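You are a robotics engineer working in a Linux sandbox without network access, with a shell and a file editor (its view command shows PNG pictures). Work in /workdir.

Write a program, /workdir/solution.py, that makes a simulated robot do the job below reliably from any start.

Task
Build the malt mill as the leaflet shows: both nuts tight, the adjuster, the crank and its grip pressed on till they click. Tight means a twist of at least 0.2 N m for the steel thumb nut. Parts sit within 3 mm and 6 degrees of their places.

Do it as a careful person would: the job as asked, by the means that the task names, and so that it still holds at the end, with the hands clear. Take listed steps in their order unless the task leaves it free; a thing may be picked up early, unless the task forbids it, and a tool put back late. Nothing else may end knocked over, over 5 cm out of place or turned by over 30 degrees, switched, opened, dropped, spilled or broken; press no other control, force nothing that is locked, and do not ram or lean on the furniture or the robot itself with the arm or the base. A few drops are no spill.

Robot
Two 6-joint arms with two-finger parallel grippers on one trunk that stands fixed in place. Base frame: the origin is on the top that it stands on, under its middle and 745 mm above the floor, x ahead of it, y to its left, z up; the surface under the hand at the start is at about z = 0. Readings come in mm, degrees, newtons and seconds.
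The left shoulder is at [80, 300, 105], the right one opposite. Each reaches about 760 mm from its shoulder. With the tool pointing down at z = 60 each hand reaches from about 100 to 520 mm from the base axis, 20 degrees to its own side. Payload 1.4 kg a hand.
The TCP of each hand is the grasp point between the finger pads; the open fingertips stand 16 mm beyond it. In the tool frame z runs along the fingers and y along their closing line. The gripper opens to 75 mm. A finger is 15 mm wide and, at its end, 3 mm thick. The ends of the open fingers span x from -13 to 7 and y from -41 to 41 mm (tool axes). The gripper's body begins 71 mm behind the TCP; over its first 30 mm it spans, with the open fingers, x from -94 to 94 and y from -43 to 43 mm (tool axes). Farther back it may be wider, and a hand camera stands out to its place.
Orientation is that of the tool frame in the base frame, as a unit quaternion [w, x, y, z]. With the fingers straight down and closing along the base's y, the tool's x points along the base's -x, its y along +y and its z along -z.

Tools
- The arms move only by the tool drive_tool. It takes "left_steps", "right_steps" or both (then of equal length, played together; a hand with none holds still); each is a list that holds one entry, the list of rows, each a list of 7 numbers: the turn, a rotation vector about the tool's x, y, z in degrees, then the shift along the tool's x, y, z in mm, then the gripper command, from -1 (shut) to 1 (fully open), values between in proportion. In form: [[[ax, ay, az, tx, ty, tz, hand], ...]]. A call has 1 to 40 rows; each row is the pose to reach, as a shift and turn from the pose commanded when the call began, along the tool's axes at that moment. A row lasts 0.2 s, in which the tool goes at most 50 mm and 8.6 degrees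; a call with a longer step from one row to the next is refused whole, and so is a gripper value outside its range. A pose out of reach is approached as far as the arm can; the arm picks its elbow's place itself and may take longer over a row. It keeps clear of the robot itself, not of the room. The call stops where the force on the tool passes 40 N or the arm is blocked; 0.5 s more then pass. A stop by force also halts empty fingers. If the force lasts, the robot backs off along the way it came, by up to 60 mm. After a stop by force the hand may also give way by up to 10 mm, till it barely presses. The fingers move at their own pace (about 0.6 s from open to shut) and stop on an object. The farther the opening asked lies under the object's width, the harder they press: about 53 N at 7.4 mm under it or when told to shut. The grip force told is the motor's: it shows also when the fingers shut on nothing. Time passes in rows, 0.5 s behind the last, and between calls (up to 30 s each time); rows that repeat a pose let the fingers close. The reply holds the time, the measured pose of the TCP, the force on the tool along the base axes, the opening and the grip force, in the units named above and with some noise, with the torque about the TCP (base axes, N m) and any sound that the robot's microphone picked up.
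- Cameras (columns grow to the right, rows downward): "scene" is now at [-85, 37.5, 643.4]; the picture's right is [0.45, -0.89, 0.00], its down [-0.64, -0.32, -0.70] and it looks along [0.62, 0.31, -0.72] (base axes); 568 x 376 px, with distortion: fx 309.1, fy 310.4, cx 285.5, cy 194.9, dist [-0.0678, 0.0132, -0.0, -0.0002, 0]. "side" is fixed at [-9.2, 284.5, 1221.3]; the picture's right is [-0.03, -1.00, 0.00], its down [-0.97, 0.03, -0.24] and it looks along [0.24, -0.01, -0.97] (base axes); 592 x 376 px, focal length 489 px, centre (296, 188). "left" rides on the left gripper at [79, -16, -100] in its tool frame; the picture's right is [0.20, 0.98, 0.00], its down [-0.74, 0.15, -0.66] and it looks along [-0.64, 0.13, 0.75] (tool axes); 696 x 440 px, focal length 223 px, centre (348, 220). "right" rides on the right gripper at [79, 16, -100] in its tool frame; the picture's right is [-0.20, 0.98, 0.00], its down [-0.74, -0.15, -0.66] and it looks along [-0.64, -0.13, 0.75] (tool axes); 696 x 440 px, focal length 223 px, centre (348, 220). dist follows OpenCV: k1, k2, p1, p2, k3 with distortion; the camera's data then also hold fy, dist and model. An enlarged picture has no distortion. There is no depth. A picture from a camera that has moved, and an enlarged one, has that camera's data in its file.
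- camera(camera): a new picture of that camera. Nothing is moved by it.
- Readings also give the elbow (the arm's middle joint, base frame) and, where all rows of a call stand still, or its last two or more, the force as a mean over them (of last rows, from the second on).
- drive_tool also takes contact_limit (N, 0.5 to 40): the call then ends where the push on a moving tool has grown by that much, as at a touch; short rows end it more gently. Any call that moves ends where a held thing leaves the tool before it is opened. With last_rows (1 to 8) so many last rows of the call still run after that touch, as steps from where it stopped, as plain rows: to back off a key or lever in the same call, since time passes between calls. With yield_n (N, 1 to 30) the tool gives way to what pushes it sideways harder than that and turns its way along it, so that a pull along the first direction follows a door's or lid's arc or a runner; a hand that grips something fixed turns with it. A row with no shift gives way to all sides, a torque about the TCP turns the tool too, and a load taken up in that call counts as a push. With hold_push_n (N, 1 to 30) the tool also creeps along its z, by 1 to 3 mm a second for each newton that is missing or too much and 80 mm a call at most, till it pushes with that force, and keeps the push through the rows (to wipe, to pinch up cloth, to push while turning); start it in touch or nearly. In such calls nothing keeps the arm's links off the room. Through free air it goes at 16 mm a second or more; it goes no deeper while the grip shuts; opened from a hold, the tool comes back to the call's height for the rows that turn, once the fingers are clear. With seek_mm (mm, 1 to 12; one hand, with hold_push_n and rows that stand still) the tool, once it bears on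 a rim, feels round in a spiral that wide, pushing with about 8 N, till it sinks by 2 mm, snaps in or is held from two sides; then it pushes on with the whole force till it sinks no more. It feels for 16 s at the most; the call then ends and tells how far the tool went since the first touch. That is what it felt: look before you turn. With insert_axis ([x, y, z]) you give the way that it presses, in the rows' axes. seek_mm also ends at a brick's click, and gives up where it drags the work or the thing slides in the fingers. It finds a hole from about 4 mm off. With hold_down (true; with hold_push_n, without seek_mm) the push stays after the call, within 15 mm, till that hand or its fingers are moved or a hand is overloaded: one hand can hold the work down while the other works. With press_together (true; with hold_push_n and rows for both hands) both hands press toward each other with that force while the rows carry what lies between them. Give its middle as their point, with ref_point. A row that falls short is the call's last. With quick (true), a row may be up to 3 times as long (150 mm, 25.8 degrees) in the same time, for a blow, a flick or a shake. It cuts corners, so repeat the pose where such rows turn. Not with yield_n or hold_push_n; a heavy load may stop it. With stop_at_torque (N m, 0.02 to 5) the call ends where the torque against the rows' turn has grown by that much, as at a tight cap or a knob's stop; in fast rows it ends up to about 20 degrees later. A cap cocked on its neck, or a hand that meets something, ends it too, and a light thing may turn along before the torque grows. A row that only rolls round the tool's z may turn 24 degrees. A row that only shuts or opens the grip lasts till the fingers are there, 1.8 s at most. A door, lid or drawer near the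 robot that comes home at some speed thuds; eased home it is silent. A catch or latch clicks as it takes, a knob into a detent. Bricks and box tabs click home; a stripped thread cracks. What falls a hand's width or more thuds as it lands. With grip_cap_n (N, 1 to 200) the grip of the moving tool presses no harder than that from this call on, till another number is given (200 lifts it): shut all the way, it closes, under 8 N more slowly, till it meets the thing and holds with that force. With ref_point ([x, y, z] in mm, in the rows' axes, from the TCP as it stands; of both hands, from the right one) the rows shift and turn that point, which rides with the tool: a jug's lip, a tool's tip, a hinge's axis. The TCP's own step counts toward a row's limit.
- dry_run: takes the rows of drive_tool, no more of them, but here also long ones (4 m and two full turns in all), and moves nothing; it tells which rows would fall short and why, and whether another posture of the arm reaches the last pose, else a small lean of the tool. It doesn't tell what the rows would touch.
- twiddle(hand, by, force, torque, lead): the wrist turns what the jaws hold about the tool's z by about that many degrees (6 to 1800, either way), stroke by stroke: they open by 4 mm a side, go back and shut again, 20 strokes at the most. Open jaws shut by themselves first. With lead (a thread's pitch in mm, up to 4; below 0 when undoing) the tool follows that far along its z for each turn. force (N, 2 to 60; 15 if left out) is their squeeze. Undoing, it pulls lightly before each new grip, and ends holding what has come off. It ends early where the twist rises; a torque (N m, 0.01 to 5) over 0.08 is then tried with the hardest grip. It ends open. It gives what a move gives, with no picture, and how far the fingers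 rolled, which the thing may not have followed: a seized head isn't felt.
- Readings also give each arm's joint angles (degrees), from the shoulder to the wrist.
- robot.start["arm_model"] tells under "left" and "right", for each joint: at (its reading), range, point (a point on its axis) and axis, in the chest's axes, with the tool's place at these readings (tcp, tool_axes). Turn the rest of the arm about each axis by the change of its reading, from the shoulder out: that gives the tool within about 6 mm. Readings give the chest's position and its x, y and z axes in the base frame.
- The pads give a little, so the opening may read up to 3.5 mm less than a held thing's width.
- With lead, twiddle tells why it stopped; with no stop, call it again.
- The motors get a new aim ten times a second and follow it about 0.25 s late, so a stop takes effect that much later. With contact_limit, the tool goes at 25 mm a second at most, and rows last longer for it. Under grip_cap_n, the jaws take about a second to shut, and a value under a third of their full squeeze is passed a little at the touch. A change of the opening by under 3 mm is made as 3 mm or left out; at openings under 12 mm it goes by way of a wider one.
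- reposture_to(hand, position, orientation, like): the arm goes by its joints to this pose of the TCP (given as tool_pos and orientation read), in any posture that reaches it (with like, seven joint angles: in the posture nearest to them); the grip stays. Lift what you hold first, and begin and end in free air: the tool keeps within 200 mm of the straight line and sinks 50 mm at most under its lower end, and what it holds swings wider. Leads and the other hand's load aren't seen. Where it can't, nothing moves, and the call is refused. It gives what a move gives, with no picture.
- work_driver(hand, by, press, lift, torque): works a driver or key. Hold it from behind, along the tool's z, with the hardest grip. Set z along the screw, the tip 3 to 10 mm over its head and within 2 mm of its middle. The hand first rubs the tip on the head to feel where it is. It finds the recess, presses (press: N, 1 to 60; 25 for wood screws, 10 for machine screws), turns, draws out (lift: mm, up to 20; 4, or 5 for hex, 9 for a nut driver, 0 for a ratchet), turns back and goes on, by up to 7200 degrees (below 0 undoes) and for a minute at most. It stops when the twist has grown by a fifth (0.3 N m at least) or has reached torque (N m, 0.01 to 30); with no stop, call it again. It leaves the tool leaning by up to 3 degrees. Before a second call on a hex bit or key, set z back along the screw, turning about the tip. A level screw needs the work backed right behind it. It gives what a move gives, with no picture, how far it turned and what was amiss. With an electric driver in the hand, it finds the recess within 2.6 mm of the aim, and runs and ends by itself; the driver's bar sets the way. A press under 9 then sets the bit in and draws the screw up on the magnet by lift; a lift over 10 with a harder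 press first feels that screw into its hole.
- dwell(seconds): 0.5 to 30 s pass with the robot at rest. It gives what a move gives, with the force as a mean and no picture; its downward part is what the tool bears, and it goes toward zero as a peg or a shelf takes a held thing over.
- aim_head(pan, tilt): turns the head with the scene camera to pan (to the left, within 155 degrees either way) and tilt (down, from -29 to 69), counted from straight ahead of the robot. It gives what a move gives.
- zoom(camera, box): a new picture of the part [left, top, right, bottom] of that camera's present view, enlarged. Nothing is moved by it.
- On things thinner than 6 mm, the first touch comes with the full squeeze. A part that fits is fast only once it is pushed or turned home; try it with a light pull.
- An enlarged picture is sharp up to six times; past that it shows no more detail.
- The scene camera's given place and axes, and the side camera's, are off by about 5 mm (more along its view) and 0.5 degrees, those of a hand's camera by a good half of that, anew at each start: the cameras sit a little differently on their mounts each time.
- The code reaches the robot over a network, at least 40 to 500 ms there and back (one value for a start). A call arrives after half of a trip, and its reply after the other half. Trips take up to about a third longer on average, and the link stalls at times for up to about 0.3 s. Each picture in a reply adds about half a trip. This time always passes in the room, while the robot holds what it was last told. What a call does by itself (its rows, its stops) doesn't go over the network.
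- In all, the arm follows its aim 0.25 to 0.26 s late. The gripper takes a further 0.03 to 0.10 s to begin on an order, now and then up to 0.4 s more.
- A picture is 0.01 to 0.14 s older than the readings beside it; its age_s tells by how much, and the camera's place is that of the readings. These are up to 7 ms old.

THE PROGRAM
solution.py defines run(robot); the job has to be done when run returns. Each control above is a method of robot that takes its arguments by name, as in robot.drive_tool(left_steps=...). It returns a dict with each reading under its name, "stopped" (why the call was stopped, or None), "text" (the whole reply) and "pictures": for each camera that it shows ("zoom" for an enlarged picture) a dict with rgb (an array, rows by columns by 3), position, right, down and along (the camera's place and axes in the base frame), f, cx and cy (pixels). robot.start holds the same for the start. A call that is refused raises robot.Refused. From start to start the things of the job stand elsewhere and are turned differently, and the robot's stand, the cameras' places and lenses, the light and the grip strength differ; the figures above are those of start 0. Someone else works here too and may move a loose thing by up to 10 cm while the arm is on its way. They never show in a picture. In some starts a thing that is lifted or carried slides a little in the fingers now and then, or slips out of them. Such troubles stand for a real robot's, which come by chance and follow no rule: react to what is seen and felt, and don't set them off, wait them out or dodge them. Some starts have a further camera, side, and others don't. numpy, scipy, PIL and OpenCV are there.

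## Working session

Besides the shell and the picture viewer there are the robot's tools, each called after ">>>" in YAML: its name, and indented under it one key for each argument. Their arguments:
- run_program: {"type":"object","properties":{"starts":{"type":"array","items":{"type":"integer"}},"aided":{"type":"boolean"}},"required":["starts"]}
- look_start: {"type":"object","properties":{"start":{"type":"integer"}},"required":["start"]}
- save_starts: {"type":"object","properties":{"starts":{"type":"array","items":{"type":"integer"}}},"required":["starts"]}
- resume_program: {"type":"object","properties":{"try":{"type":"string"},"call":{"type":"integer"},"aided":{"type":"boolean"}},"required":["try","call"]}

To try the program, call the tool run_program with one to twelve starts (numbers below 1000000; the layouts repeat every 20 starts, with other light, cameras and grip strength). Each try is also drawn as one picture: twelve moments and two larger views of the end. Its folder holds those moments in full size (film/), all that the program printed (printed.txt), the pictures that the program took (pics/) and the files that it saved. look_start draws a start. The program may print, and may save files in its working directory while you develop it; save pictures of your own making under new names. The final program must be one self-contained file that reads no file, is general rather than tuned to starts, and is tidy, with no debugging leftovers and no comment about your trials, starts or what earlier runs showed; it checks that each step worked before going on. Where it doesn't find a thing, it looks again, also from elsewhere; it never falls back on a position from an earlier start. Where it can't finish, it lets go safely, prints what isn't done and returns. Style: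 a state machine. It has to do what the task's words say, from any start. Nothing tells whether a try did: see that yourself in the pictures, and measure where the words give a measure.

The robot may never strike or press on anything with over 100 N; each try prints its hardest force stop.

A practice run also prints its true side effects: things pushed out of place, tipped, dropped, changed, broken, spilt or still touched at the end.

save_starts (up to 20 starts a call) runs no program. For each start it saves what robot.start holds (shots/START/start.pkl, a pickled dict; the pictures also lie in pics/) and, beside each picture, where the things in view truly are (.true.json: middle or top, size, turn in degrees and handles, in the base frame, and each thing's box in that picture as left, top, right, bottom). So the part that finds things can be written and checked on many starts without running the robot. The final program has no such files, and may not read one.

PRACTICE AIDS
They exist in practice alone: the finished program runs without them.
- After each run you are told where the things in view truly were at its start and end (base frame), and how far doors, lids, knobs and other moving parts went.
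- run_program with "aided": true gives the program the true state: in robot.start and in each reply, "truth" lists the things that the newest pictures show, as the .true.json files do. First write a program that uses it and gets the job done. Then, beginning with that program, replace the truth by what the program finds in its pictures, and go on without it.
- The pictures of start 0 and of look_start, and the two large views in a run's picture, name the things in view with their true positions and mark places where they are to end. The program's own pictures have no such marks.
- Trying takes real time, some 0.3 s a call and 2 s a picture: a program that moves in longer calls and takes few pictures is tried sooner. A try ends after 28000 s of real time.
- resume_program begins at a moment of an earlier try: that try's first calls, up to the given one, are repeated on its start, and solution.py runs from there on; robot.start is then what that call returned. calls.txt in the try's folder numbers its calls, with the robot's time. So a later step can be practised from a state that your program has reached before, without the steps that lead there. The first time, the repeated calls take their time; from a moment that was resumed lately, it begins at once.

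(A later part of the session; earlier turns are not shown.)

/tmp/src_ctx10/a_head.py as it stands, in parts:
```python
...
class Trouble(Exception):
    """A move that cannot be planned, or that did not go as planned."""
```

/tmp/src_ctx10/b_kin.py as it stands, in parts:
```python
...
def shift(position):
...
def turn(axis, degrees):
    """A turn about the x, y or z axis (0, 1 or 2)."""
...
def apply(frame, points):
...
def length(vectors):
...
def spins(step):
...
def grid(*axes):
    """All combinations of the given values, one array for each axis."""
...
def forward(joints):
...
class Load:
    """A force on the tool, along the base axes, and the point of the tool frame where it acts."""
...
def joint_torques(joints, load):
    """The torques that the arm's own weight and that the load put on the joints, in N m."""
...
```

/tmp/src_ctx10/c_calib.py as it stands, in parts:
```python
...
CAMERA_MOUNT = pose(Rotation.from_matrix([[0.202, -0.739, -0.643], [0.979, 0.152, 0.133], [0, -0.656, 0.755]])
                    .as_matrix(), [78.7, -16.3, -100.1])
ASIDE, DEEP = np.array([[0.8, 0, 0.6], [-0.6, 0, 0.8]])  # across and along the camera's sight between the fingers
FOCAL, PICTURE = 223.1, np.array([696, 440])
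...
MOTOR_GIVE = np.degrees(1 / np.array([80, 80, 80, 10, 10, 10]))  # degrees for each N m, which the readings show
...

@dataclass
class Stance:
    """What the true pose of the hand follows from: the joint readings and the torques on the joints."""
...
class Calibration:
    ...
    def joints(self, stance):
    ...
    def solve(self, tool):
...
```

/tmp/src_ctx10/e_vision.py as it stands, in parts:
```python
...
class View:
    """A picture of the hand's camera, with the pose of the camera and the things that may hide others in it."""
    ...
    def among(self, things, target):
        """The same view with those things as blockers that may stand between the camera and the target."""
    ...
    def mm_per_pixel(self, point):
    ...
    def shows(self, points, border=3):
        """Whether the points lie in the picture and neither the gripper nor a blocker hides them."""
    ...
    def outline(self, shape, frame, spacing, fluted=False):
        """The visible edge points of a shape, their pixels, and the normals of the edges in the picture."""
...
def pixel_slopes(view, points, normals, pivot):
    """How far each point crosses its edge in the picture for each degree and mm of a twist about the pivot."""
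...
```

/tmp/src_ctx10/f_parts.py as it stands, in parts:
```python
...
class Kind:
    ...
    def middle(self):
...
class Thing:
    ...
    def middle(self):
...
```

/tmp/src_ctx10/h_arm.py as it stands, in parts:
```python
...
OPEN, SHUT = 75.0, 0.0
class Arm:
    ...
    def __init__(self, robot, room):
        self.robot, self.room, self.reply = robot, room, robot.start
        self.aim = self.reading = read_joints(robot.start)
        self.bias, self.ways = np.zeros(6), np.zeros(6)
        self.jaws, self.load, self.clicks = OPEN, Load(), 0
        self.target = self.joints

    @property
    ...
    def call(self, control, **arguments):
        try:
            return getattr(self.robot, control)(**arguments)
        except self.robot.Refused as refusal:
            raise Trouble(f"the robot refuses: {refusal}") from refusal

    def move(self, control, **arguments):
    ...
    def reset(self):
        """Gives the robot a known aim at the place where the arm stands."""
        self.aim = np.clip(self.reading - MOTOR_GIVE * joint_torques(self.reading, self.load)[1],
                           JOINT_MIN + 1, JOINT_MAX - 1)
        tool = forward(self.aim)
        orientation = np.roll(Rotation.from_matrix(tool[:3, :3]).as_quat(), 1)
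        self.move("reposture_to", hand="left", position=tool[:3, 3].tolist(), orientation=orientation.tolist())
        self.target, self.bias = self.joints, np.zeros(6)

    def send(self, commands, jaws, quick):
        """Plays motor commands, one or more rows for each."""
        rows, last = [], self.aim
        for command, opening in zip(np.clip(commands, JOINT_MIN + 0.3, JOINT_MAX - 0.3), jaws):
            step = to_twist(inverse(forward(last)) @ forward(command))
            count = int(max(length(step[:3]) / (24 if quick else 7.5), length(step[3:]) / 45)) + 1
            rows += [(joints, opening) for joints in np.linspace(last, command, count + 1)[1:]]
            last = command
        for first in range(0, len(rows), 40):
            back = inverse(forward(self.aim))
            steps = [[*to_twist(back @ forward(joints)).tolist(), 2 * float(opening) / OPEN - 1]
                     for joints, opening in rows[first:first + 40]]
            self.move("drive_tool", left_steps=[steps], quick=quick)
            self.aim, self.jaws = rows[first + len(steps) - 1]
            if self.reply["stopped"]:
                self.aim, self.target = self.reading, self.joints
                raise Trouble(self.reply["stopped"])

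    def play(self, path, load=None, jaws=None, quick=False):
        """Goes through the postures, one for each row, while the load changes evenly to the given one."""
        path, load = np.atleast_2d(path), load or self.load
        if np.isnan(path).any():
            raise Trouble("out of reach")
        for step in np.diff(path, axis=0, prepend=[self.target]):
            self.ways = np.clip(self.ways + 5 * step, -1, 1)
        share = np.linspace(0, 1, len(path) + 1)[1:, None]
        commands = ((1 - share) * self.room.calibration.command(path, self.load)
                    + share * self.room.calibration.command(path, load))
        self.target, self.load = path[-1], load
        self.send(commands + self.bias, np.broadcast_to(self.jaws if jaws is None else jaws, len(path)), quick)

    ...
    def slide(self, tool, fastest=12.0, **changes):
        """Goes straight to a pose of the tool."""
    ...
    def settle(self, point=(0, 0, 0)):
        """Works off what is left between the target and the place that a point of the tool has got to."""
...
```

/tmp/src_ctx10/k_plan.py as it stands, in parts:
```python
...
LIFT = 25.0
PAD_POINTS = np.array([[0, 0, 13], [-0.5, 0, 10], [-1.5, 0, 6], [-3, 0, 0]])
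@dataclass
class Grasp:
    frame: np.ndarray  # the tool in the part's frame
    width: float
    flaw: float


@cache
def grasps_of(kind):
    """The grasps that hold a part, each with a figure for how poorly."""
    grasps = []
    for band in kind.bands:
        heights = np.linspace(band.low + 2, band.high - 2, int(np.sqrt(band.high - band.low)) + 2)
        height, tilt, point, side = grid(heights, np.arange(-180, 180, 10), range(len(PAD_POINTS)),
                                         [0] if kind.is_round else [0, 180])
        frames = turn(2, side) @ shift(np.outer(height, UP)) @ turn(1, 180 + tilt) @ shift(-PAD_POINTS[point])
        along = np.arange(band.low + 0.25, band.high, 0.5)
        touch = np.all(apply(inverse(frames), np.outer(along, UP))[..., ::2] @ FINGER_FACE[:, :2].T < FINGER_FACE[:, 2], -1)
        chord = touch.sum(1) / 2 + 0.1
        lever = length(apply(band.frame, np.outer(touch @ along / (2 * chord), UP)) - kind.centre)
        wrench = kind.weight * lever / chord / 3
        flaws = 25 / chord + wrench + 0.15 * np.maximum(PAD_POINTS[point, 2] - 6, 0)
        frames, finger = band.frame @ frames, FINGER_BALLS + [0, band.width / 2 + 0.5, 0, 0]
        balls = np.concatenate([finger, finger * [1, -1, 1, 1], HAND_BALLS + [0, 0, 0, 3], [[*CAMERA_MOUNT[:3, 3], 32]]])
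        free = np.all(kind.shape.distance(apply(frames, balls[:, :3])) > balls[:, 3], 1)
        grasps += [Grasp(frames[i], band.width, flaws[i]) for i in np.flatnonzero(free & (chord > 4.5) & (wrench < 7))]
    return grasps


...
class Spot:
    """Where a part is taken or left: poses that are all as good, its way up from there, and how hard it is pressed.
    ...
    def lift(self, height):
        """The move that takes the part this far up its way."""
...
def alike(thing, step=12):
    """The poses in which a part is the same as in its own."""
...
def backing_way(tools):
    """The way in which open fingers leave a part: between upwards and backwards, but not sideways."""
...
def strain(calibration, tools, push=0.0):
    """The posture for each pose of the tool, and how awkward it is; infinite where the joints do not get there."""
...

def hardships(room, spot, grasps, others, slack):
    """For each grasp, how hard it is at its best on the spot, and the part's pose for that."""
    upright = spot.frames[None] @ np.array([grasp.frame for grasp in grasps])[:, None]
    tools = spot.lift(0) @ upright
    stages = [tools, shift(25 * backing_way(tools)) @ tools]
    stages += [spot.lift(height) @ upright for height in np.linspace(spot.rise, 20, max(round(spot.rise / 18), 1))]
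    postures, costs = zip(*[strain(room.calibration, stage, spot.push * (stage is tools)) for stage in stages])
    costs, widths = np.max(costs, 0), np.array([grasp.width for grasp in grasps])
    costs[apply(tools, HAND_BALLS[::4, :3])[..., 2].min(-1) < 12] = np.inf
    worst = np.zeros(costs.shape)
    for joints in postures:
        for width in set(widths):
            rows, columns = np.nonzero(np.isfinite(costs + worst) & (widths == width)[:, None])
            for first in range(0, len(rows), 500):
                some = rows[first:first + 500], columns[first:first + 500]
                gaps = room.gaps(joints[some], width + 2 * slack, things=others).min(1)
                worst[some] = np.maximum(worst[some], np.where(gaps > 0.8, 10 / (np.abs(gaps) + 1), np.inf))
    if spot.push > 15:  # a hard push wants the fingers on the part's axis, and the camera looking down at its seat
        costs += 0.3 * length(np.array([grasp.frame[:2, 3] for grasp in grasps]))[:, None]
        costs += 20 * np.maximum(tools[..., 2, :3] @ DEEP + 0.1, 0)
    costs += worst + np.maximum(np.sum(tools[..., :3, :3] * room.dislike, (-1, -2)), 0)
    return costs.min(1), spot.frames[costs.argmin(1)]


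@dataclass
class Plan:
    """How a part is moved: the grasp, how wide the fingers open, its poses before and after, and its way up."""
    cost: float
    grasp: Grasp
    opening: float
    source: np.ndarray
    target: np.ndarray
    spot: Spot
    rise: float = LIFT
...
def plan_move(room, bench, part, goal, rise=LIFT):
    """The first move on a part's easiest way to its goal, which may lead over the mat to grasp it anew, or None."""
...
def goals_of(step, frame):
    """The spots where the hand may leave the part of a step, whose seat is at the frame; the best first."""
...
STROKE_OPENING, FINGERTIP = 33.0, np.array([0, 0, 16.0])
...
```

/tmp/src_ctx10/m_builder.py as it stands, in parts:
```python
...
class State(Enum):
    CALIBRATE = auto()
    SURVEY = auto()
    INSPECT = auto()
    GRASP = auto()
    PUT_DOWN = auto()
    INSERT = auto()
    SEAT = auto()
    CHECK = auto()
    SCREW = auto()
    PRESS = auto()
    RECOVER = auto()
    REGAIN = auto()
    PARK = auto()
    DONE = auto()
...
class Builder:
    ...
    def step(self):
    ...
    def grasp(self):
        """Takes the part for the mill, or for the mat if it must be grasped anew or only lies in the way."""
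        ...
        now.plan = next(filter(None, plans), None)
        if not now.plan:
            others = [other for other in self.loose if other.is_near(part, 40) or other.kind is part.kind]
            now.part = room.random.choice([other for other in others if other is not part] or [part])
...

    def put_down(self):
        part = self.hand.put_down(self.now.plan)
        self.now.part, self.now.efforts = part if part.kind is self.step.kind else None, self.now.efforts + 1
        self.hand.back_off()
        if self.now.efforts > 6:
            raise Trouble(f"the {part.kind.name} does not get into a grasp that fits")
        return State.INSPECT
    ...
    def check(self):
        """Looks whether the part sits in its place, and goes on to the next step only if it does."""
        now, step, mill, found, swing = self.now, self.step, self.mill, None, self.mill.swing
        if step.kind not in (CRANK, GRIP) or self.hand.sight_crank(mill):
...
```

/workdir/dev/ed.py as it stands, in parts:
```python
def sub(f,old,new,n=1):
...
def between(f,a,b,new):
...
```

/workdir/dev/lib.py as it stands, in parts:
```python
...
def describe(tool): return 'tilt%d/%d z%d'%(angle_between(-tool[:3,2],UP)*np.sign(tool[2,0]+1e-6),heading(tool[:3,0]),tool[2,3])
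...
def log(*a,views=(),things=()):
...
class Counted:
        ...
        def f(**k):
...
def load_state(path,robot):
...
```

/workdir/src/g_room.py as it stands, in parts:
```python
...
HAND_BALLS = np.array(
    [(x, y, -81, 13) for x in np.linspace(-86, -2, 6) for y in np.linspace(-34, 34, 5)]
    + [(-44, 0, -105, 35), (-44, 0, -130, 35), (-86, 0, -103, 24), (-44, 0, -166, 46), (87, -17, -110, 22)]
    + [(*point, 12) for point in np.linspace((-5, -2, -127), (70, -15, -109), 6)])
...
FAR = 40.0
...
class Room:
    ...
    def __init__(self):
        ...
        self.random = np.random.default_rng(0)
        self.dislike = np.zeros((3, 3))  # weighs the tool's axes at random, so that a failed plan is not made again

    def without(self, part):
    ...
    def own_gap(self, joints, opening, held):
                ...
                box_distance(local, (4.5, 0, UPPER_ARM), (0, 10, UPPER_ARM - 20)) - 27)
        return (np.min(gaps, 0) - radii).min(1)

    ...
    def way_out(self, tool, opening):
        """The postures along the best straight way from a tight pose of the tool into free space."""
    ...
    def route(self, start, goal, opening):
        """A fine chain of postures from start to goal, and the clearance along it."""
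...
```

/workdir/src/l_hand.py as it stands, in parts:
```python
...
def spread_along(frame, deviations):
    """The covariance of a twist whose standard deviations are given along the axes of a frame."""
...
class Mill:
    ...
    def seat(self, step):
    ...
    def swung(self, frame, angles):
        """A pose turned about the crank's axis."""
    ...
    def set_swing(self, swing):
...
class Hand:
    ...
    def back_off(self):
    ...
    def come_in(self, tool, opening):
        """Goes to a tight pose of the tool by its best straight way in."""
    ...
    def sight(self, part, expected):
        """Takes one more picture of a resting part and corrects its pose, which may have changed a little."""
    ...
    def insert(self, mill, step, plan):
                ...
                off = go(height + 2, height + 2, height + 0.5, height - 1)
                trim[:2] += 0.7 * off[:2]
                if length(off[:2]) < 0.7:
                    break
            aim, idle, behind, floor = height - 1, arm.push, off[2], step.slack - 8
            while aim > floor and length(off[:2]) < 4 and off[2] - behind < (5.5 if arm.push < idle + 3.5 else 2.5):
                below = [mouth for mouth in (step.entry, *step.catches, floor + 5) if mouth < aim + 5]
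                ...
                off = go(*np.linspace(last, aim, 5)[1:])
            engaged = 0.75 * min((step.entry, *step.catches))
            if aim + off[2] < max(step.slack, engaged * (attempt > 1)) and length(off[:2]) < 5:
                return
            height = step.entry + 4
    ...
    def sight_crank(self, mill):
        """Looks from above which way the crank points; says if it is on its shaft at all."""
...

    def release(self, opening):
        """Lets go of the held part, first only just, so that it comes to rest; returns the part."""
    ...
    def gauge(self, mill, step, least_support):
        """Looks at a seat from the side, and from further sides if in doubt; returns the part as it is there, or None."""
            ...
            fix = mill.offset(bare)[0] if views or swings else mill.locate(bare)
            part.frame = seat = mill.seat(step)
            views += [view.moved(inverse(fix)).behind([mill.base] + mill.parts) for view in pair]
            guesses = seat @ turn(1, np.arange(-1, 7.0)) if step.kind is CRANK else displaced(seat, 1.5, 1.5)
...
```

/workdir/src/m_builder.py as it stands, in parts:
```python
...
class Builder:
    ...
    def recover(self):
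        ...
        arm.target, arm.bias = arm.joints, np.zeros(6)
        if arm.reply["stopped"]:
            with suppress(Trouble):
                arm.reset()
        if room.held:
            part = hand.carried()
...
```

```bash
cd /workdir/dev; cp -r ../src /tmp/src_ctx11; cat > /tmp/e.py <<'E'
from ed import *
# arm
sub('h_arm.py','''        self.jaws, self.load, self.clicks = OPEN, Load(), 0
''','''        self.jaws, self.load, self.clicks = OPEN, Load(), 0
        self.astray = False  # whether the robot's aim may differ from the one that is kept here
''')
sub('h_arm.py','''        except self.robot.Refused as refusal:
''','''        except self.robot.Refused as refusal:
            self.astray = True
''')
sub('h_arm.py','''        self.aim = np.clip(self.reading - MOTOR_GIVE * joint_torques(self.reading, self.load)[1],
                           JOINT_MIN + 1, JOINT_MAX - 1)
        tool = forward(self.aim)
''','''        aim = np.clip(self.reading - MOTOR_GIVE * joint_torques(self.reading, self.load)[1], JOINT_MIN + 1, JOINT_MAX - 1)
        tool = forward(aim)
''')
sub('h_arm.py','''        self.target, self.bias = self.joints, np.zeros(6)

    def send''','''        self.aim, self.target, self.bias, self.astray = aim, self.joints, np.zeros(6), False

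    def send''')
sub('h_arm.py','''            if self.reply["stopped"]:
                self.aim, self.target = self.reading, self.joints
                raise Trouble(self.reply["stopped"])
''','''            if self.reply["stopped"] or "out of reach" in self.reply["text"]:
                self.aim, self.target, self.astray = self.reading, self.joints, True
                self.room.shyness += 2.0 * ("robot's body" in self.reply["text"])
                raise Trouble(self.reply["stopped"] or "the arm falls short")
''')
sub('h_arm.py','''            raise Trouble("out of reach")
        for step in''','''            raise Trouble("out of reach")
        if self.astray:
            with suppress(Trouble):
                self.reset()
        for step in''')
sub('m_builder.py','''        if arm.reply["stopped"]:
            with suppress(Trouble):
                arm.reset()
''','')
sub('g_room.py','''        self.dislike = np.zeros((3, 3))''','''        self.shyness = 0.0  # how much farther the hand is kept from the arm since the robot has stopped there
        self.dislike = np.zeros((3, 3))''')
sub('g_room.py',"return (np.min(gaps, 0) - radii).min(1)","return (np.min(gaps, 0) - radii).min(1) - self.shyness")
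# doubt
sub('k_plan.py','''class Grasp:
    frame: np.ndarray  # the tool in the part's frame
    width: float
    flaw: float
''','''class Grasp:
    kind: Kind
    frame: np.ndarray  # the tool in the part's frame
    width: float
    flaw: float

    @cached_property
    def doubt(self):
        """How unsure the hand's camera stays of the sideways place of the held part's lower end."""
        blank = dict(rgb=np.zeros((*PICTURE[::-1].astype(int), 3), np.uint8), f=FOCAL, cx=PICTURE[0] / 2, cy=PICTURE[1] / 2)
        view, pad = View(blank, None, self.width), apply(self.frame, PAD_POINTS[1])
        view.tool, view.camera = self.frame, self.frame @ CAMERA_MOUNT
        points, _, normals = view.outline(self.kind.shape, np.eye(4), 2.5)
        slopes = pixel_slopes(view, points, normals, pad) * view.mm_per_pixel(pad) / np.sqrt(max(len(points), 12) / 133)
        spread = np.linalg.inv(slopes.T @ slopes + np.linalg.inv(spread_along(self.frame, [2, 5, 2, 3, 1, 3])))
        lever = np.c_[np.radians(np.cross(np.eye(3), -pad)).T, np.eye(3)][:2]
        return np.sqrt(np.trace(lever @ spread @ lever.T))
''')
sub('k_plan.py',"grasps += [Grasp(frames[i], band.width, flaws[i]) for i in np.flatnonzero(free & (chord > 4.5) & (wrench < 7))]",
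"usable = np.flatnonzero(free & (chord > 4.5) & (wrench < 7))\n        grasps += [Grasp(kind, frames[i], band.width, flaws[i]) for i in usable]")
between('k_plan.py','def hardships(','@dataclass\nclass Plan','''def hardships(room, spot, grasps, others, slack):
    """For each grasp, how hard it is at its best on the spot, and the part's pose for that."""
    def tightness(joints, *slacks):
        """A figure for how little room the hand has, with the fingers this far off the part; infinite without any."""
        gaps = np.full(costs.shape, FAR)
        for width, slack in itertools.product(set(widths), slacks):
            rows, columns = np.nonzero(np.isfinite(costs) & (widths == width)[:, None])
            for first in range(0, len(rows), 500):
                some = rows[first:first + 500], columns[first:first + 500]
                gaps[some] = np.minimum(gaps[some], room.gaps(joints[some], width + 2 * slack, things=others).min(1))
            costs[gaps <= 0.8] = np.inf
        return 10 / (np.abs(gaps) + 1)

    upright = spot.frames[None] @ np.array([grasp.frame for grasp in grasps])[:, None]
    tools, heights = spot.lift(0) @ upright, np.linspace(spot.rise, 20, max(round(spot.rise / 18), 1))
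    stages = [tools, shift(25 * backing_way(tools)) @ tools]
    stages += [spot.lift(height) @ upright for height in [*heights, *[8] * (spot.push > 0)]]
    postures, costs = zip(*[strain(room.calibration, stage, spot.push * (stage is tools)) for stage in stages])
    costs, widths = np.max(costs, 0), np.array([grasp.width for grasp in grasps])
    costs[apply(tools, HAND_BALLS[::4, :3])[..., 2].min(-1) < 12] = np.inf
    there = np.maximum(tightness(postures[0], slack, -0.5), tightness(postures[1], slack))
    above = np.max([tightness(joints, slack, -0.5) for joints in postures[2:]], 0)
    costs += there + above if spot.push else np.maximum(there, above)
    for row in np.flatnonzero(np.isfinite(costs).any(1) & (spot.push > 0)):
        costs[row] += 15 * max(grasps[row].doubt - 0.9, 0)
    if spot.push > 15:  # a hard push wants the fingers on the part's axis, and the camera looking down at its seat
        costs += 0.3 * length(np.array([grasp.frame[:2, 3] for grasp in grasps]))[:, None]
        costs += 20 * np.maximum(tools[..., 2, :3] @ DEEP + 0.1, 0)
    costs += np.maximum(np.sum(tools[..., :3, :3] * room.dislike, (-1, -2)), 0)
    return costs.min(1), spot.frames[costs.argmin(1)]


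''')
E
cat ed.py; PYTHONPATH=. python /tmp/e.py; sed -n 1,60p ../src/e_vision.py; grep -n "PICTURE =\|FOCAL\b.*=\|DEEP" ../src/c_calib.py ../src/e_vision.py; sed -n 70,100p lib.py
```

```text
def sub(f,old,new,n=1):
    s=open('/workdir/src/'+f).read();assert s.count(old)==n,(f,old,s.count(old));open('/workdir/src/'+f,'w').write(s.replace(old,new))
def between(f,a,b,new):
    s=open('/workdir/src/'+f).read();i=s.index(a);j=s.index(b,i) if b else len(s);open('/workdir/src/'+f,'w').write(s[:i]+new+s[j:])


# ---------------------------------------------------------------- fitting shapes to pictures

def edge_field(image, faint):
    """For each pixel the way of its edge, as a complex number of twice the angle that is near 1 for a clear edge."""
    across, down = [cv2.Sobel(image, cv2.CV_32F, *order, scale=1 / 8) for order in ((1, 0), (0, 1))]
    xx, xy, yy = [cv2.transform(a * b, np.ones((1, 3))) for a, b in ((across, across), (across, down), (down, down))]
    return (xx - yy + 2j * xy) * (1 / (xx + yy + np.float32(faint) ** 2))


def doubled(normals):
    return (normals[..., 0] + 1j * normals[..., 1]) ** 2


class View:
    """A picture of the hand's camera, with the pose of the camera and the things that may hide others in it."""

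    def __init__(self, picture, stance, opening=75.0):
        self.rgb, self.focal, self.stance, self.opening = picture["rgb"], picture["f"], stance, opening
        self.centre = np.array([picture["cx"], picture["cy"]]) - 0.5
        self.size = np.array(self.rgb.shape[1::-1])
        self.smooth = cv2.GaussianBlur(self.rgb.astype(np.float32), (0, 0), 0.8)
        self.grain = max(np.median(length(np.diff(self.smooth[::4], axis=1))), 0.25)
        self.camera = self.tool = None
        self.blockers, self.fields = [], {}

    def place(self, calibration):
        self.tool = calibration.tool(calibration.joints(self.stance))
        self.camera = self.tool @ calibration.mount
        return self

    def behind(self, blockers):
        view = copy.copy(self)
        view.blockers = blockers
        return view

    def moved(self, move):
        view = copy.copy(self)
        view.tool, view.camera = move @ self.tool, move @ self.camera
        return view

    def among(self, things, target):
        """The same view with those things as blockers that may stand between the camera and the target."""
        eye, middle = self.camera[:3, 3], target.middle()

        def in_the_way(thing):
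            sight = np.linspace(eye, middle, 20)
            return thing.kind.shape.distance(apply(inverse(thing.frame), sight)).min() < target.kind.shape.size / 2

        return self.behind([thing for thing in things if thing is not target and not thing.is_block and in_the_way(thing)])

    def colours(self, thing):
        """The z in its own frame and the colour of each visible point of a thing."""
        shape = thing.kind.shape
        points = shape.skin[~shape.hides(shape.skin, apply(inverse(thing.frame), self.camera[:3, 3]))]
        points = points[self.shows(apply(thing.frame, points))]
        return points[:, 2], self.colours_at(apply(thing.frame, points))

    def colours_at(self, points):
../src/c_calib.py:7:ASIDE, DEEP = np.array([[0.8, 0, 0.6], [-0.6, 0, 0.8]])  # across and along the camera's sight between the fingers
../src/c_calib.py:8:FOCAL, PICTURE = 223.1, np.array([696, 440])
            if o is robot: return 'robot'
            if isinstance(o,Kind) and KINDS.get(o.name) is o: return 'K'+o.name
            if isinstance(o,Step): return "S%d"%LEAFLET.index(o)
            if isinstance(o,dict) and 'pictures' in o: return {k:v for k,v in o.items() if k!='pictures'}
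    os.makedirs('states',exist_ok=True);P(open('states/%d.pkl'%robot.calls,'wb')).dump(obj);log('STATE',tag)
def load_state(path,robot):
    class U(pickle.Unpickler):
        def persistent_load(s,i): return i if isinstance(i,dict) else robot if i=='robot' else KINDS[i[1:]] if i[0]=='K' else LEAFLET[int(i[1:])]
    return U(open(path,'rb')).load()
def load_ov(run,n):
    d,tool,cam,T,Bl=pickle.load(open('/workdir/runs/%s/ov/%03d.pkl'%(run,n),'rb'));v=unpack(d);v.tool,v.camera=tool,cam
    v.blockers=[Thing(KINDS[k],f) for k,f in Bl if k in KINDS];return v,[Thing(KINDS.get(k,BASE),f) for k,f in T]

SURVEYS={int(f.split('start')[1].split('/')[0]):f for f in sorted(glob.glob('/workdir/runs/*/survey1.pkl'))}
def survey_of(s):
    if s not in SURVEYS:
        V,c,B=survey_data(s);bench=refine(BENCH.shape,B@BENCH_FROM_BASE,V[12:],[.01,.01,.5,3,3,.01],(4,2.5,1.5,1,.6)).frame;return V[12:],bench,B
    D,bench,B,_,_=pickle.load(open(SURVEYS[s],'rb'));V=[]
    for d,t,c in D: v=unpack(d);v.tool,v.camera=t,c;V.append(v)
    return V,bench,B
```

```bash
cd /workdir/dev; cat > /tmp/e.py <<'E'
from ed import *
sub('l_hand.py','''                trim[:2] += 0.7 * off[:2]
                if length(off[:2]) < 0.7:
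''','''                trim[:2] += 0.7 * off[:2]
                if length(trim) > 6:
                    raise Trouble("something holds the hand off its place")
                if length(off[:2]) < 0.7:
''')
sub('l_hand.py','''            engaged = 0.75 * min((step.entry, *step.catches))
            if aim + off[2] < max(step.slack, engaged * (attempt > 1)) and length(off[:2]) < 5:
''','''            engaged = 0.75 * min((step.entry, *step.catches)) * (attempt > 1 and step.kind not in ROLLERS)
            if aim + off[2] < max(step.slack, engaged) and length(off[:2]) < 5:
''')
sub('l_hand.py','''    def release(self, opening):''','''    def drag(self, part):
        """Draws a low part into the open with the shut fingertips on top of it."""
        arm, (tool, way), source = self.arm, plan_drag(self.room, part), part.frame
        self.come_in(shift(8 * UP) @ tool, SHUT)
        arm.settle(FINGERTIP)
        self.sight(part, source)
        tool = shift(apply(part.frame - source, part.kind.middle)) @ tool
        arm.slide(tool, 3)
        arm.play([arm.target] * 4, Load((6 + part.kind.weight) * UP, FINGERTIP))
        log("drag", way, describe(tool), arm.lag(FINGERTIP), arm.reply["left_wrist_force"])
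        arm.slide(shift(way) @ tool, 5)
        log("dragged", arm.lag(FINGERTIP), arm.reply["left_wrist_force"])
        part.frame = shift(way + arm.lag(FINGERTIP) * [1, 1, 0]) @ source
        arm.slide(shift(6 * UP) @ arm.tool, 3, load=Load())
        self.back_off()

    def release(self, opening):''')
open('/workdir/src/k_plan.py','a').write('''

def plan_drag(room, part):
    """The pose of the tool with its shut fingertips on a part, and the shift that takes the part within its grasp."""
    others, skin, options = room.without(part), part.skin(), []
    yaw, tilt, roll = grid(np.arange(0, 360, 15), np.arange(-40, 41, 10), np.arange(-30, 31, 15))
    tools = (shift([*part.middle()[:2], skin[:, 2].max()]) @ turn(2, yaw) @ turn(1, 180 + tilt) @ turn(0, roll)
             @ shift(-FINGERTIP))
    for way in apply(spins(15), [[55, 0, 0], [85, 0, 0]]).reshape(-1, 3) if np.ptp(skin[:, 2]) < 40 else []:
        moves, costs = shift(np.linspace(0, way, 6)), 0.03 * (np.abs(tilt) + np.abs(roll) + length(way))
        passes = [Thing(part.kind, shift(3 * UP) @ move @ part.frame) for move in moves[1:]]
        if passes[-1].middle()[0] < ARM_FOOT[0] or min(thing.gap(others) for thing in passes) < 1:
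            continue
        for move in moves:
            joints, strains = strain(room.calibration, move @ tools)
            usable = np.isfinite(costs + strains)
            gaps = room.gaps(joints[usable], SHUT, things=others).min(1, initial=FAR)
            costs[~usable] = np.inf
            costs[usable] += np.where(gaps > 4, strains[usable] + 10 / np.maximum(gaps, 4), np.inf)
        if np.isfinite(costs.min()):
            end = Spot(alike(Thing(part.kind, moves[-1] @ part.frame)), LIFT)
            ease = hardships(room, end, grasps_of(part.kind), others, 5)[0].min()
            options.append((costs.min() + 3 * ease, tools[costs.argmin()], way))
    cost, tool, way = min(options, key=lambda option: option[0], default=(np.inf, None, None))
    if not np.isfinite(cost):
        raise Trouble(f"no way to draw the {part.kind.name} into the open")
    return tool, way
''')
sub('m_builder.py',"    PUT_DOWN = auto()\n","    DRAG = auto()\n    PUT_DOWN = auto()\n")
sub('m_builder.py','''        if not now.plan:
            others''','''        if not now.plan and now.failures % 2 == 0 and (part.kind.is_small or now.failures):
            return State.DRAG
        if not now.plan:
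            others''')
sub('m_builder.py','''    def put_down(self):
        part = self.hand.put_down(self.now.plan)
        self.now.part, self.now.efforts = part if part.kind is self.step.kind else None, self.now.efforts + 1
        self.hand.back_off()
        if self.now.efforts > 6:
''','''    def drag(self):
        self.hand.drag(self.now.part)
        return self.take_up_again(self.now.part)

    def put_down(self):
        part = self.now.part = self.hand.put_down(self.now.plan)
        self.hand.back_off()
        return self.take_up_again(part)

    def take_up_again(self, part):
        """Goes on with a part that has been moved, or with another if it only lay in the way."""
        self.now.part, self.now.efforts = part if part.kind is self.step.kind else None, self.now.efforts + 1
        if self.now.efforts > 6:
''')
between('m_builder.py','        now, step, mill, found, swing = self.now','        seat = mill.seat(step)\n        self.arrange','''        now, step, mill, swing = self.now, self.step, self.mill, self.mill.swing
        least_support = 0.22 if now.fast else 0.3
        if step.kind in (CRANK, GRIP) and self.hand.sight_crank(mill):
            least_support = 0.15 if step.kind is CRANK else least_support
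        elif step.kind is GRIP:
            raise Trouble("the crank is not to be seen on its shaft")
        if now.placed:
            now.part.frame = mill.swung(now.part.frame, mill.swing - swing)
        found = self.hand.gauge(mill, step, least_support)
        if now.fast and not found:
            raise Trouble(f"the {step.kind.name} is not to be seen in its place")
''')
E
PYTHONPATH=. python /tmp/e.py; cat > p5.py <<'E'
"""p5.py RUNGLOB: plans again at every first GRASP state and prints old and new plan"""
from lib import *
for run in sorted(glob.glob('/workdir/runs/'+sys.argv[1])):
    L=open(run+'/log.txt').read().split('\n');seen=set()
    for i,l in enumerate(L):
        if l.startswith('STATE GRASP'):
            b=load_state(run+'/states/%s.pkl'%l.split('@')[1],None)
            if b.done in seen or b.state is not State.GRASP: continue
            seen.add(b.done);t=time.time();part=b.now.part;b.room.shyness=0
            if b.step.kind is CRANK: b.mill.set_swing(0.)
            goals=goals_of(b.step,b.mill.seat(b.step))
            p=next(filter(None,(plan_move(b.room,b.bench,part,s,LIFT) for s in goals)),None)
            old=' '.join(L[i+1].split(' @')[0].split()[-11:-2]) if L[i+1].startswith('PLAN') else L[i+1][:50]
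            new=p and '%.2f %s %s %s %s %s d%.1f'%(p.cost,p.grasp.width,p.opening,describe(p.source@p.grasp.frame),describe(p.target@p.grasp.frame),p.spot in goals,p.grasp.doubt)
            print(run[-3:],b.done,part.kind.name[:6],'|',old,'|',new,'%.0fs'%(time.time()-t),flush=True)
E
(python p5.py '032_start42*' > /tmp/p5a.txt 2>&1 &  python p5.py '032_start43[17]' > /tmp/p5b.txt 2>&1; wait); cat /tmp/p5a.txt /tmp/p5b.txt
```

```text
Still running in the background as job /tmp/bash_jobs.1000/e793ed282f22 (pid 13357).
```

```bash
cat /tmp/p5a.txt /tmp/p5b.txt
```

```text
425 0 bush | bush 16.29 22 32 tilt0/-56 z38 tilt0/138 z60 True | 18.03 22 32 tilt9/-45 z39 tilt10/150 z61 True d0.8 8s
425 1 bush | bush 16.46 22 32 tilt0/-87 z37 tilt0/-137 z60 True | 18.67 22 32 tilt0/-87 z37 tilt0/-137 z60 True d1.0 5s
425 2 long r | roller 44.66 32 42 tilt-20/-161 z37 tilt-19/-60 z38 False | 45.50 32 42 tilt-20/-161 z37 tilt-19/-60 z38 False d0.5 23s
425 3 short  | roller 52.49 10 20 tilt-39/-74 z23 tilt-30/120 z37 False | 55.42 10 20 tilt-39/-74 z23 tilt-30/-60 z37 False d0.2 23s
425 4 ring | ring 20.07 23 33 tilt-31/178 z30 tilt-29/150 z145 True | 28.63 23 33 tilt-21/-169 z31 tilt-19/174 z146 True d1.3 18s
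425 5 ring | ring 25.53 23 33 tilt-8/-82 z29 tilt-9/138 z146 True | 29.94 23 33 tilt-8/-82 z29 tilt-9/138 z146 True d1.0 22s
425 6 tube | tube 10.64 20 30 tilt-49/174 z79 tilt-49/162 z108 True | 12.54 20 30 tilt-49/174 z83 tilt-49/162 z112 True d0.8 34s
425 7 tube | tube 10.49 20 30 tilt-50/168 z61 tilt-49/-149 z90 True | 12.40 20 30 tilt-40/168 z79 tilt-39/-161 z109 True d0.5 44s
425 8 end pl | plate 18.79 54 64 tilt9/90 z33 tilt9/89 z145 True | 19.60 54 64 tilt9/90 z33 tilt9/89 z145 True d0.2 5s
425 9 bush | bush 17.47 22 32 tilt-30/-131 z38 tilt-29/-173 z163 True | 20.34 22 32 tilt30/120 z38 tilt29/-41 z163 True d0.6 4s
425 10 bush | bush 17.52 22 32 tilt-30/-164 z37 tilt-29/-173 z163 True | 21.07 22 32 tilt39/111 z36 tilt39/42 z162 True d0.6 6s
425 11 nut | nut 13.87 23.60 33.60 tilt-39/-168 z34 tilt-39/174 z172 True | 17.50 23.6 33.6 tilt30/36 z35 tilt29/-29 z174 True d0.5 16s
425 12 nut | nut 13.54 23.60 33.60 tilt-49/171 z33 tilt-49/-149 z171 True | 15.91 23.6 33.6 tilt29/27 z33 tilt29/42 z171 True d0.5 12s
425 13 adjust | adjuster 15.72 23 33 tilt30/-108 z32 tilt29/53 z172 True | 17.43 23 33 tilt30/-108 z32 tilt29/53 z172 True d0.5 7s
425 14 crank | crank 43.86 8 18 tilt0/172 z36 tilt0/150 z36 False | 44.11 8 18 tilt0/172 z36 tilt0/150 z36 False d3.2 38s
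425 15 grip | grip 29.43 23 33 tilt-10/-163 z36 tilt-10/-29 z37 False | 30.84 23 33 tilt-10/-163 z36 tilt-10/-29 z37 False d0.7 60s
428 0 bush | bush 16.36 22 32 tilt0/117 z38 tilt0/137 z60 True | 17.95 22 32 tilt9/-39 z38 tilt10/149 z61 True d0.8 5s
428 1 bush | bush 16.65 22 32 tilt0/144 z26 tilt0/-138 z60 True | 18.86 22 32 tilt0/144 z26 tilt0/-138 z60 True d1.0 3s
428 2 long r | roller 24.35 10 20 tilt56/-106 z49 tilt-69/-137 z139 True | 24.85 10 20 tilt56/-106 z49 tilt-69/-137 z139 True d0.8 12s
428 3 short  | roller 51.20 10 20 tilt-64/-90 z20 tilt0/-29 z38 False | 53.81 10 20 tilt-64/-90 z20 tilt0/-29 z38 False d1.0 20s
428 4 ring | ring 20.51 23 33 tilt-31/174 z30 tilt-29/149 z145 True | 25.51 23 33 tilt-11/174 z31 tilt-9/-138 z146 True d1.0 22s
428 5 ring | ring 19.33 23 33 tilt-31/-126 z30 tilt-29/-126 z145 True | 24.71 23 33 tilt-11/-127 z32 tilt-9/125 z146 True d1.0 6s
428 6 tube | tube 10.60 20 30 tilt-50/159 z79 tilt-49/161 z108 True | 12.50 20 30 tilt-50/159 z83 tilt-49/161 z112 True d0.8 42s
428 7 tube | tube 10.52 20 30 tilt-50/150 z70 tilt-49/-150 z99 True | 12.37 20 30 tilt-40/162 z80 tilt-39/-162 z109 True d0.5 45s
428 8 end pl | plate 17.52 54 64 tilt10/90 z33 tilt9/89 z145 True | 18.27 54 64 tilt10/90 z33 tilt9/89 z145 True d0.2 6s
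428 9 bush | bush 17.49 22 32 tilt-30/-116 z37 tilt-29/-174 z163 True | 20.30 22 32 tilt30/-21 z37 tilt29/-42 z163 True d0.6 3s
428 10 bush | bush 35.33 22 32 tilt-27/-103 z23 tilt-10/-29 z36 False | 38.08 22 32 tilt-27/-103 z23 tilt-10/-29 z36 False d0.9 22s
428 11 nut | nut 13.86 23.60 33.60 tilt-49/-179 z32 tilt-49/161 z171 True | 15.84 23.6 33.6 tilt39/24 z32 tilt39/-30 z171 True d0.5 14s
428 12 nut | nut 13.89 23.60 33.60 tilt-51/164 z32 tilt-49/-150 z171 True | 16.34 23.6 33.6 tilt31/21 z32 tilt29/41 z171 True d0.5 11s
428 13 adjust | adjuster 15.95 23 33 tilt29/-102 z31 tilt29/53 z172 True | 17.66 23 33 tilt29/-102 z31 tilt29/53 z172 True d0.5 10s
428 14 crank | crank 50.49 21.20 31.20 tilt0/101 z36 tilt0/180 z36 False | 50.74 21.2 31.2 tilt0/101 z36 tilt0/180 z36 False d1.3 36s
428 15 grip | grip 29.88 23 33 tilt-20/124 z36 tilt-19/-29 z36 False | 31.44 23 33 tilt-20/124 z36 tilt-19/-29 z36 False d0.5 58s
431 0 bush | bush 18.00 22 32 tilt0/126 z27 tilt0/137 z60 True | 19.19 22 32 tilt9/-5 z28 tilt9/149 z61 True d0.8 6s
431 1 bush | bush 17.68 22 32 tilt-30/-131 z39 tilt-29/101 z60 True | 20.17 22 32 tilt10/120 z39 tilt10/-138 z60 True d0.8 5s
431 2 long r | roller 21.98 32 42 tilt40/108 z61 tilt39/58 z92 True | 23.38 32 42 tilt40/108 z64 tilt39/58 z96 True d0.5 14s
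431 3 short  | roller 29.04 10 20 tilt-31/-177 z36 tilt59/46 z142 True | 36.48 10 20 tilt-41/179 z38 tilt49/46 z140 True d1.3 23s
437 0 bush | bush 16.33 22 32 tilt0/-165 z37 tilt0/138 z60 True | 18.23 22 32 tilt9/75 z38 tilt10/150 z61 True d0.8 5s
437 1 bush | bush 17.61 22 32 tilt-29/-126 z39 tilt-29/101 z60 True | 19.46 22 32 tilt9/-18 z40 tilt10/-174 z61 True d0.8 5s
437 2 long r | roller 21.51 32 42 tilt23/88 z38 tilt-60/-150 z84 True | 22.31 32 42 tilt24/95 z39 tilt-60/-150 z92 True d0.9 10s
437 3 short  | roller 46.74 32 42 tilt-30/-142 z38 tilt-30/-29 z37 False | 48.74 32 42 tilt-30/-142 z38 tilt-30/-29 z37 False d0.3 19s
437 4 ring | ring 17.72 23 33 tilt-39/-166 z31 tilt-40/162 z144 True | 23.87 23 33 tilt29/-21 z32 tilt30/-29 z145 True d0.3 7s
437 5 ring | ring 20.77 23 33 tilt-32/-105 z30 tilt-30/-126 z145 True | 28.05 23 33 tilt-12/-105 z31 tilt-10/137 z146 True d1.0 21s
437 6 tube | tube 10.61 20 30 tilt-50/173 z78 tilt-50/162 z108 True | 12.49 20 30 tilt-50/173 z82 tilt-50/162 z112 True d0.8 43s
437 7 tube | tube 10.51 20 30 tilt-50/165 z70 tilt-50/-149 z99 True | 12.43 20 30 tilt-40/153 z80 tilt-40/-161 z109 True d0.5 37s
437 8 end pl | plate 19.49 54 64 tilt10/90 z33 tilt10/89 z145 True | 20.30 54 64 tilt10/90 z33 tilt10/89 z145 True d0.2 5s
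437 9 bush | bush 34.21 22 32 tilt-18/-93 z25 tilt0/-29 z37 False | 36.44 22 32 tilt-18/-93 z25 tilt0/-29 z37 False d1.0 22s
437 10 bush | bush 50.27 16 26 tilt29/-4 z25 tilt-45/180 z36 False | 56.44 16 26 tilt29/-4 z25 tilt-45/149 z36 False d0.3 47s
437 11 nut | nut 14.00 23.60 33.60 tilt-40/-162 z33 tilt-40/173 z172 True | 16.23 23.6 33.6 tilt30/42 z32 tilt30/-30 z171 True d0.5 14s
437 12 nut | nut 13.60 23.60 33.60 tilt-40/-164 z35 tilt-40/150 z172 True | 15.92 23.6 33.6 tilt30/-93 z34 tilt30/42 z171 True d0.5 13s
437 13 adjust | adjuster 15.93 23 33 tilt30/23 z31 tilt30/53 z172 True | 17.64 23 33 tilt30/23 z31 tilt30/53 z172 True d0.5 10s
437 14 crank | crank 44.23 8 18 tilt12/92 z36 tilt9/-29 z36 False | 44.48 8 18 tilt12/92 z36 tilt9/-29 z36 False d0.8 36s
437 15 grip | grip 14.74 23 33 tilt-27/-123 z28 tilt70/-17 z242 True | 16.26 23 33 tilt-27/-123 z28 tilt70/-17 z242 True d0.7 13s
```

```bash
cd /workdir/dev; python s1.py '0[23][026]_*' all | grep -v "^  " > /tmp/ins.txt; python - <<'E'
import re,collections
D=collections.defaultdict(list)
for l in open('/tmp/ins.txt'):
    m=re.match(r'(\d+) (\d+) (.*?) tilt(-?\d+)/(-?\d+)',l)
    if not m: continue
    step=int(m[2]);k=m[3]+('(top)' if step in(9,10) else '')
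    D[k,int(round(int(m[4])/10)*10)].append(l.count('N ')+(100*('TROUBLE' in l)))
for k in sorted(D): print(k,D[k])
E
```

```text
('adjuster', -20) [1, 1, 1]
('adjuster', 30) [1, 1, 1, 1, 1, 1, 1, 1]
('adjuster', 40) [1]
('bush', -50) [4]
('bush', -30) [121, 113, 5]
('bush', 0) [1, 1, 1, 1, 1, 1, 1, 1, 1, 1, 1, 1, 1, 1, 1, 1, 1, 1, 1, 1, 1, 1, 2, 1, 1, 1]
('bush', 10) [1]
('bush', 40) [108, 6]
('bush(top)', -50) [1]
('bush(top)', -40) [9, 5, 3, 2]
('bush(top)', -30) [1, 1, 1, 1, 3, 3, 1, 1, 1, 1, 1, 1, 3, 1, 1, 1, 1, 5, 2, 2]
('crank', -40) [1, 1, 1, 1, 1, 1, 1, 1, 1]
('crank', -20) [1, 1, 1]
('end plate', 0) [1]
('end plate', 10) [1, 1, 1, 1, 1, 1, 3, 1, 1, 1, 1, 1]
('grip', -90) [1]
('grip', -70) [1]
('grip', -50) [3]
('grip', 50) [1]
('grip', 60) [3, 113, 1, 1, 1]
('grip', 70) [1, 1, 2, 1]
('long roller', -80) [1]
('long roller', -70) [1, 2, 1]
('long roller', -60) [101, 2, 1, 1, 1, 1, 1]
('long roller', -50) [1]
('long roller', 40) [1]
('long roller', 50) [1]
('long roller', 60) [1, 1]
('nut', -50) [3, 1, 5, 5, 2, 2, 3, 3, 1, 2, 1, 1, 3]
('nut', -40) [1, 1, 1, 1, 1, 1, 1, 1, 1]
('nut', -30) [1, 1]
('ring', -60) [121]
('ring', -40) [1]
('ring', -30) [1, 1, 1, 1, 1, 1, 1, 1, 1, 1, 1, 1, 1, 1, 1, 1, 1, 1]
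('ring', -20) [1, 1]
('ring', -10) [1, 1, 1, 1, 1, 1]
('short roller', -80) [2]
('short roller', -50) [1]
('short roller', -30) [1]
('short roller', 10) [1]
('short roller', 50) [1, 1, 1, 1, 1, 1, 1, 1, 1]
('short roller', 60) [8, 1]
('tube', -50) [101, 101, 1, 1, 1, 1, 1, 1, 1, 1, 1, 1, 1, 1, 1, 1, 1, 1, 1, 1, 1, 1, 1, 1, 1, 1, 1, 2]
```

```bash
cd /workdir/dev; cat > /tmp/e.py <<'E'
from ed import *
sub('k_plan.py',"np.max([tightness(joints, slack, -0.5) for joints in postures[2:]], 0)","np.max([tightness(joints, -0.5) for joints in postures[2:]], 0)")
E
PYTHONPATH=. python /tmp/e.py; cat > b12.py <<'E'
from lib import *
for run in ('032_start432','030_start312'):
    st=sorted(int(f[:-4]) for f in os.listdir('../runs/%s/states'%run))
    b=load_state('../runs/%s/states/%d.pkl'%(run,st[2]),None);room=b.room;room.shyness=0
    part=min([p for p in b.loose if p.kind is BUSH],key=lambda p:length(p.middle()-ARM_FOOT));print(run,part.middle())
    t=time.time();print(plan_move(room,b.bench,part,goals_of(b.step,b.mill.seat(b.step))[0]),time.time()-t)
    t=time.time();tool,way=plan_drag(room,part);print(describe(tool),way,room.calibration.solve(tool),time.time()-t)
    path=room.way_out(shift(8*UP)@tool,SHUT);print(len(path),room.gaps(path,SHUT).min(1))
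    r=room.route(b.arm.target,path[-1],SHUT);print(len(r[0]),r[1].min())
    v=View(dict(rgb=np.zeros((440,696,3),'u1'),f=FOCAL,cx=348,cy=220),None,0);v.tool=shift(8*UP)@tool;v.camera=v.tool@CAMERA_MOUNT
    print('shows',v.among(room.things,part).shows(part.skin()).mean())
    part.frame=shift(way)@part.frame
    p=plan_move(room,b.bench,part,goals_of(b.step,b.mill.seat(b.step))[0]);print(p.cost,describe(p.source@p.grasp.frame),describe(p.target@p.grasp.frame))
E
(python f1.py 3 > /tmp/f1.txt 2>&1 & python b12.py; wait); tail -c 1500 /tmp/f1.txt; grep TROUBLE /tmp/log.txt | cut -c1-300
```

```text
032_start432 [111.22 333.89   8.59]
None 34.478694677352905
tilt24/-90 z31 [ 0. 85.  0.] [-53.21  -8.02 142.74  70.34  91.25  34.58] 6.274588108062744
10 [ 5.82  5.82  8.59  9.68 10.96 12.44 13.52 14.28 14.99 15.53]
13 15.526129305336319
shows 0.5125
17.813501277485443 tilt10/176 z26 tilt9/149 z61
030_start312 [112.4  335.16   7.51]
 12 SEAT 893/0 | 12 CHECK 901/0 | 12 SCREW 906/0 | 12 CHECK 954/5 | 13 INSPECT 957/0 | 13 GRASP 964/1 | 13 INSERT 982/8 | 13 SEAT 998/0 | 13 CHECK 1015/0 | 13 PRESS 1020/0 | 13 CHECK 1040/1 | 13 PRESS 1042/0 | 13 CHECK 1061/1 | 14 INSPECT 1064/0 | 14 GRASP 1073/1 | 14 INSERT 1085/4 | 14 SEAT 1103/0 | 14 CHECK 1112/0 | 14 PRESS 1127/0 | 14 CHECK 1148/1 | 14 PRESS 1160/0 | 14 CHECK 1181/1 | 15 INSPECT 1193/0 | 15 GRASP 1203/1 | 15 PUT_DOWN 1215/49 | 15 INSPECT 1232/1 | 15 GRASP 1239/1 | 15 INSERT 1252/11 | 15 SEAT 1273/1 | 15 CHECK 1292/0 | step 16: the crank is not to be seen on its shaft
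15 RECOVER 1299/0 | 15 REGAIN 1302/0 | 15 CHECK 1309/0 | step 16: the crank is not to be seen on its shaft
15 RECOVER 1316/0 | 15 REGAIN 1319/0 | 15 CHECK 1326/0 | step 16: the crank is not to be seen on its shaft
15 RECOVER 1333/0 | 15 REGAIN 1336/0 | 15 CHECK 1344/0 | step 16: the crank is not to be seen on its shaft
15 RECOVER 1352/0 | 15 REGAIN 1355/0 | 15 CHECK 1363/0 | step 16: the crank is not to be seen on its shaft
15 RECOVER 1377/0 | 15 REGAIN 1380/0 | 15 CHECK 1389/0 | step 16: the crank is not to be seen on its shaft
15 RECOVER 1397/0 | 15 REGAIN 1400/0 | 15 CHECK 1407/0 | step 16: the crank is not to be seen on its shaft
15 RECOVER 1416/0 | 15 REGAIN 1419/0 | 15 CHECK 1431/0 | step 16: the crank is not to be seen on its shaft
15 RECOVER 1439/0 | 15 REGAIN 1442/0 | 15 CHECK 1448/0 | step 16: the crank is not to be seen on its shaft
15 PARK 1459/0 | Not done: grip
15 DONE 1465/0 | TROUBLE 15 CHECK Trouble('the crank is not to be seen on its shaft') 
TROUBLE 15 CHECK Trouble('the crank is not to be seen on its shaft') 
TROUBLE 15 CHECK Trouble('the crank is not to be seen on its shaft') 
TROUBLE 15 CHECK Trouble('the crank is not to be seen on its shaft') 
TROUBLE 15 CHECK Trouble('the crank is not to be seen on its shaft') 
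TROUBLE 15 CHECK Trouble('the crank is not to be seen on its shaft') 
TROUBLE 15 CHECK Trouble('the crank is not to be seen on its shaft') 
TROUBLE 15 CHECK Trouble('the crank is not to be seen on its shaft') 
TROUBLE 15 CHECK Trouble('the crank is not to be seen on its shaft') Traceback (most recent call last):
  File "/workdir/dev/b12.py", line 6, in <module>
    t=time.time();print(plan_move(room,b.bench,part,goals_of(b.step,b.mill.seat(b.step))[0]),time.time()-t)
                                                                    ~~~~~~~~~~~^^^^^^^^
  File "/workdir/src/l_hand.py", line 37, in seat
    return self.swung(self.base.frame @ shift(step.seat), self.swing * (step.kind in (CRANK, GRIP)))
                                                          ^^^^^^^^^^
AttributeError: 'Mill' object has no attribute 'swing'. Did you mean: 'swung'?
```

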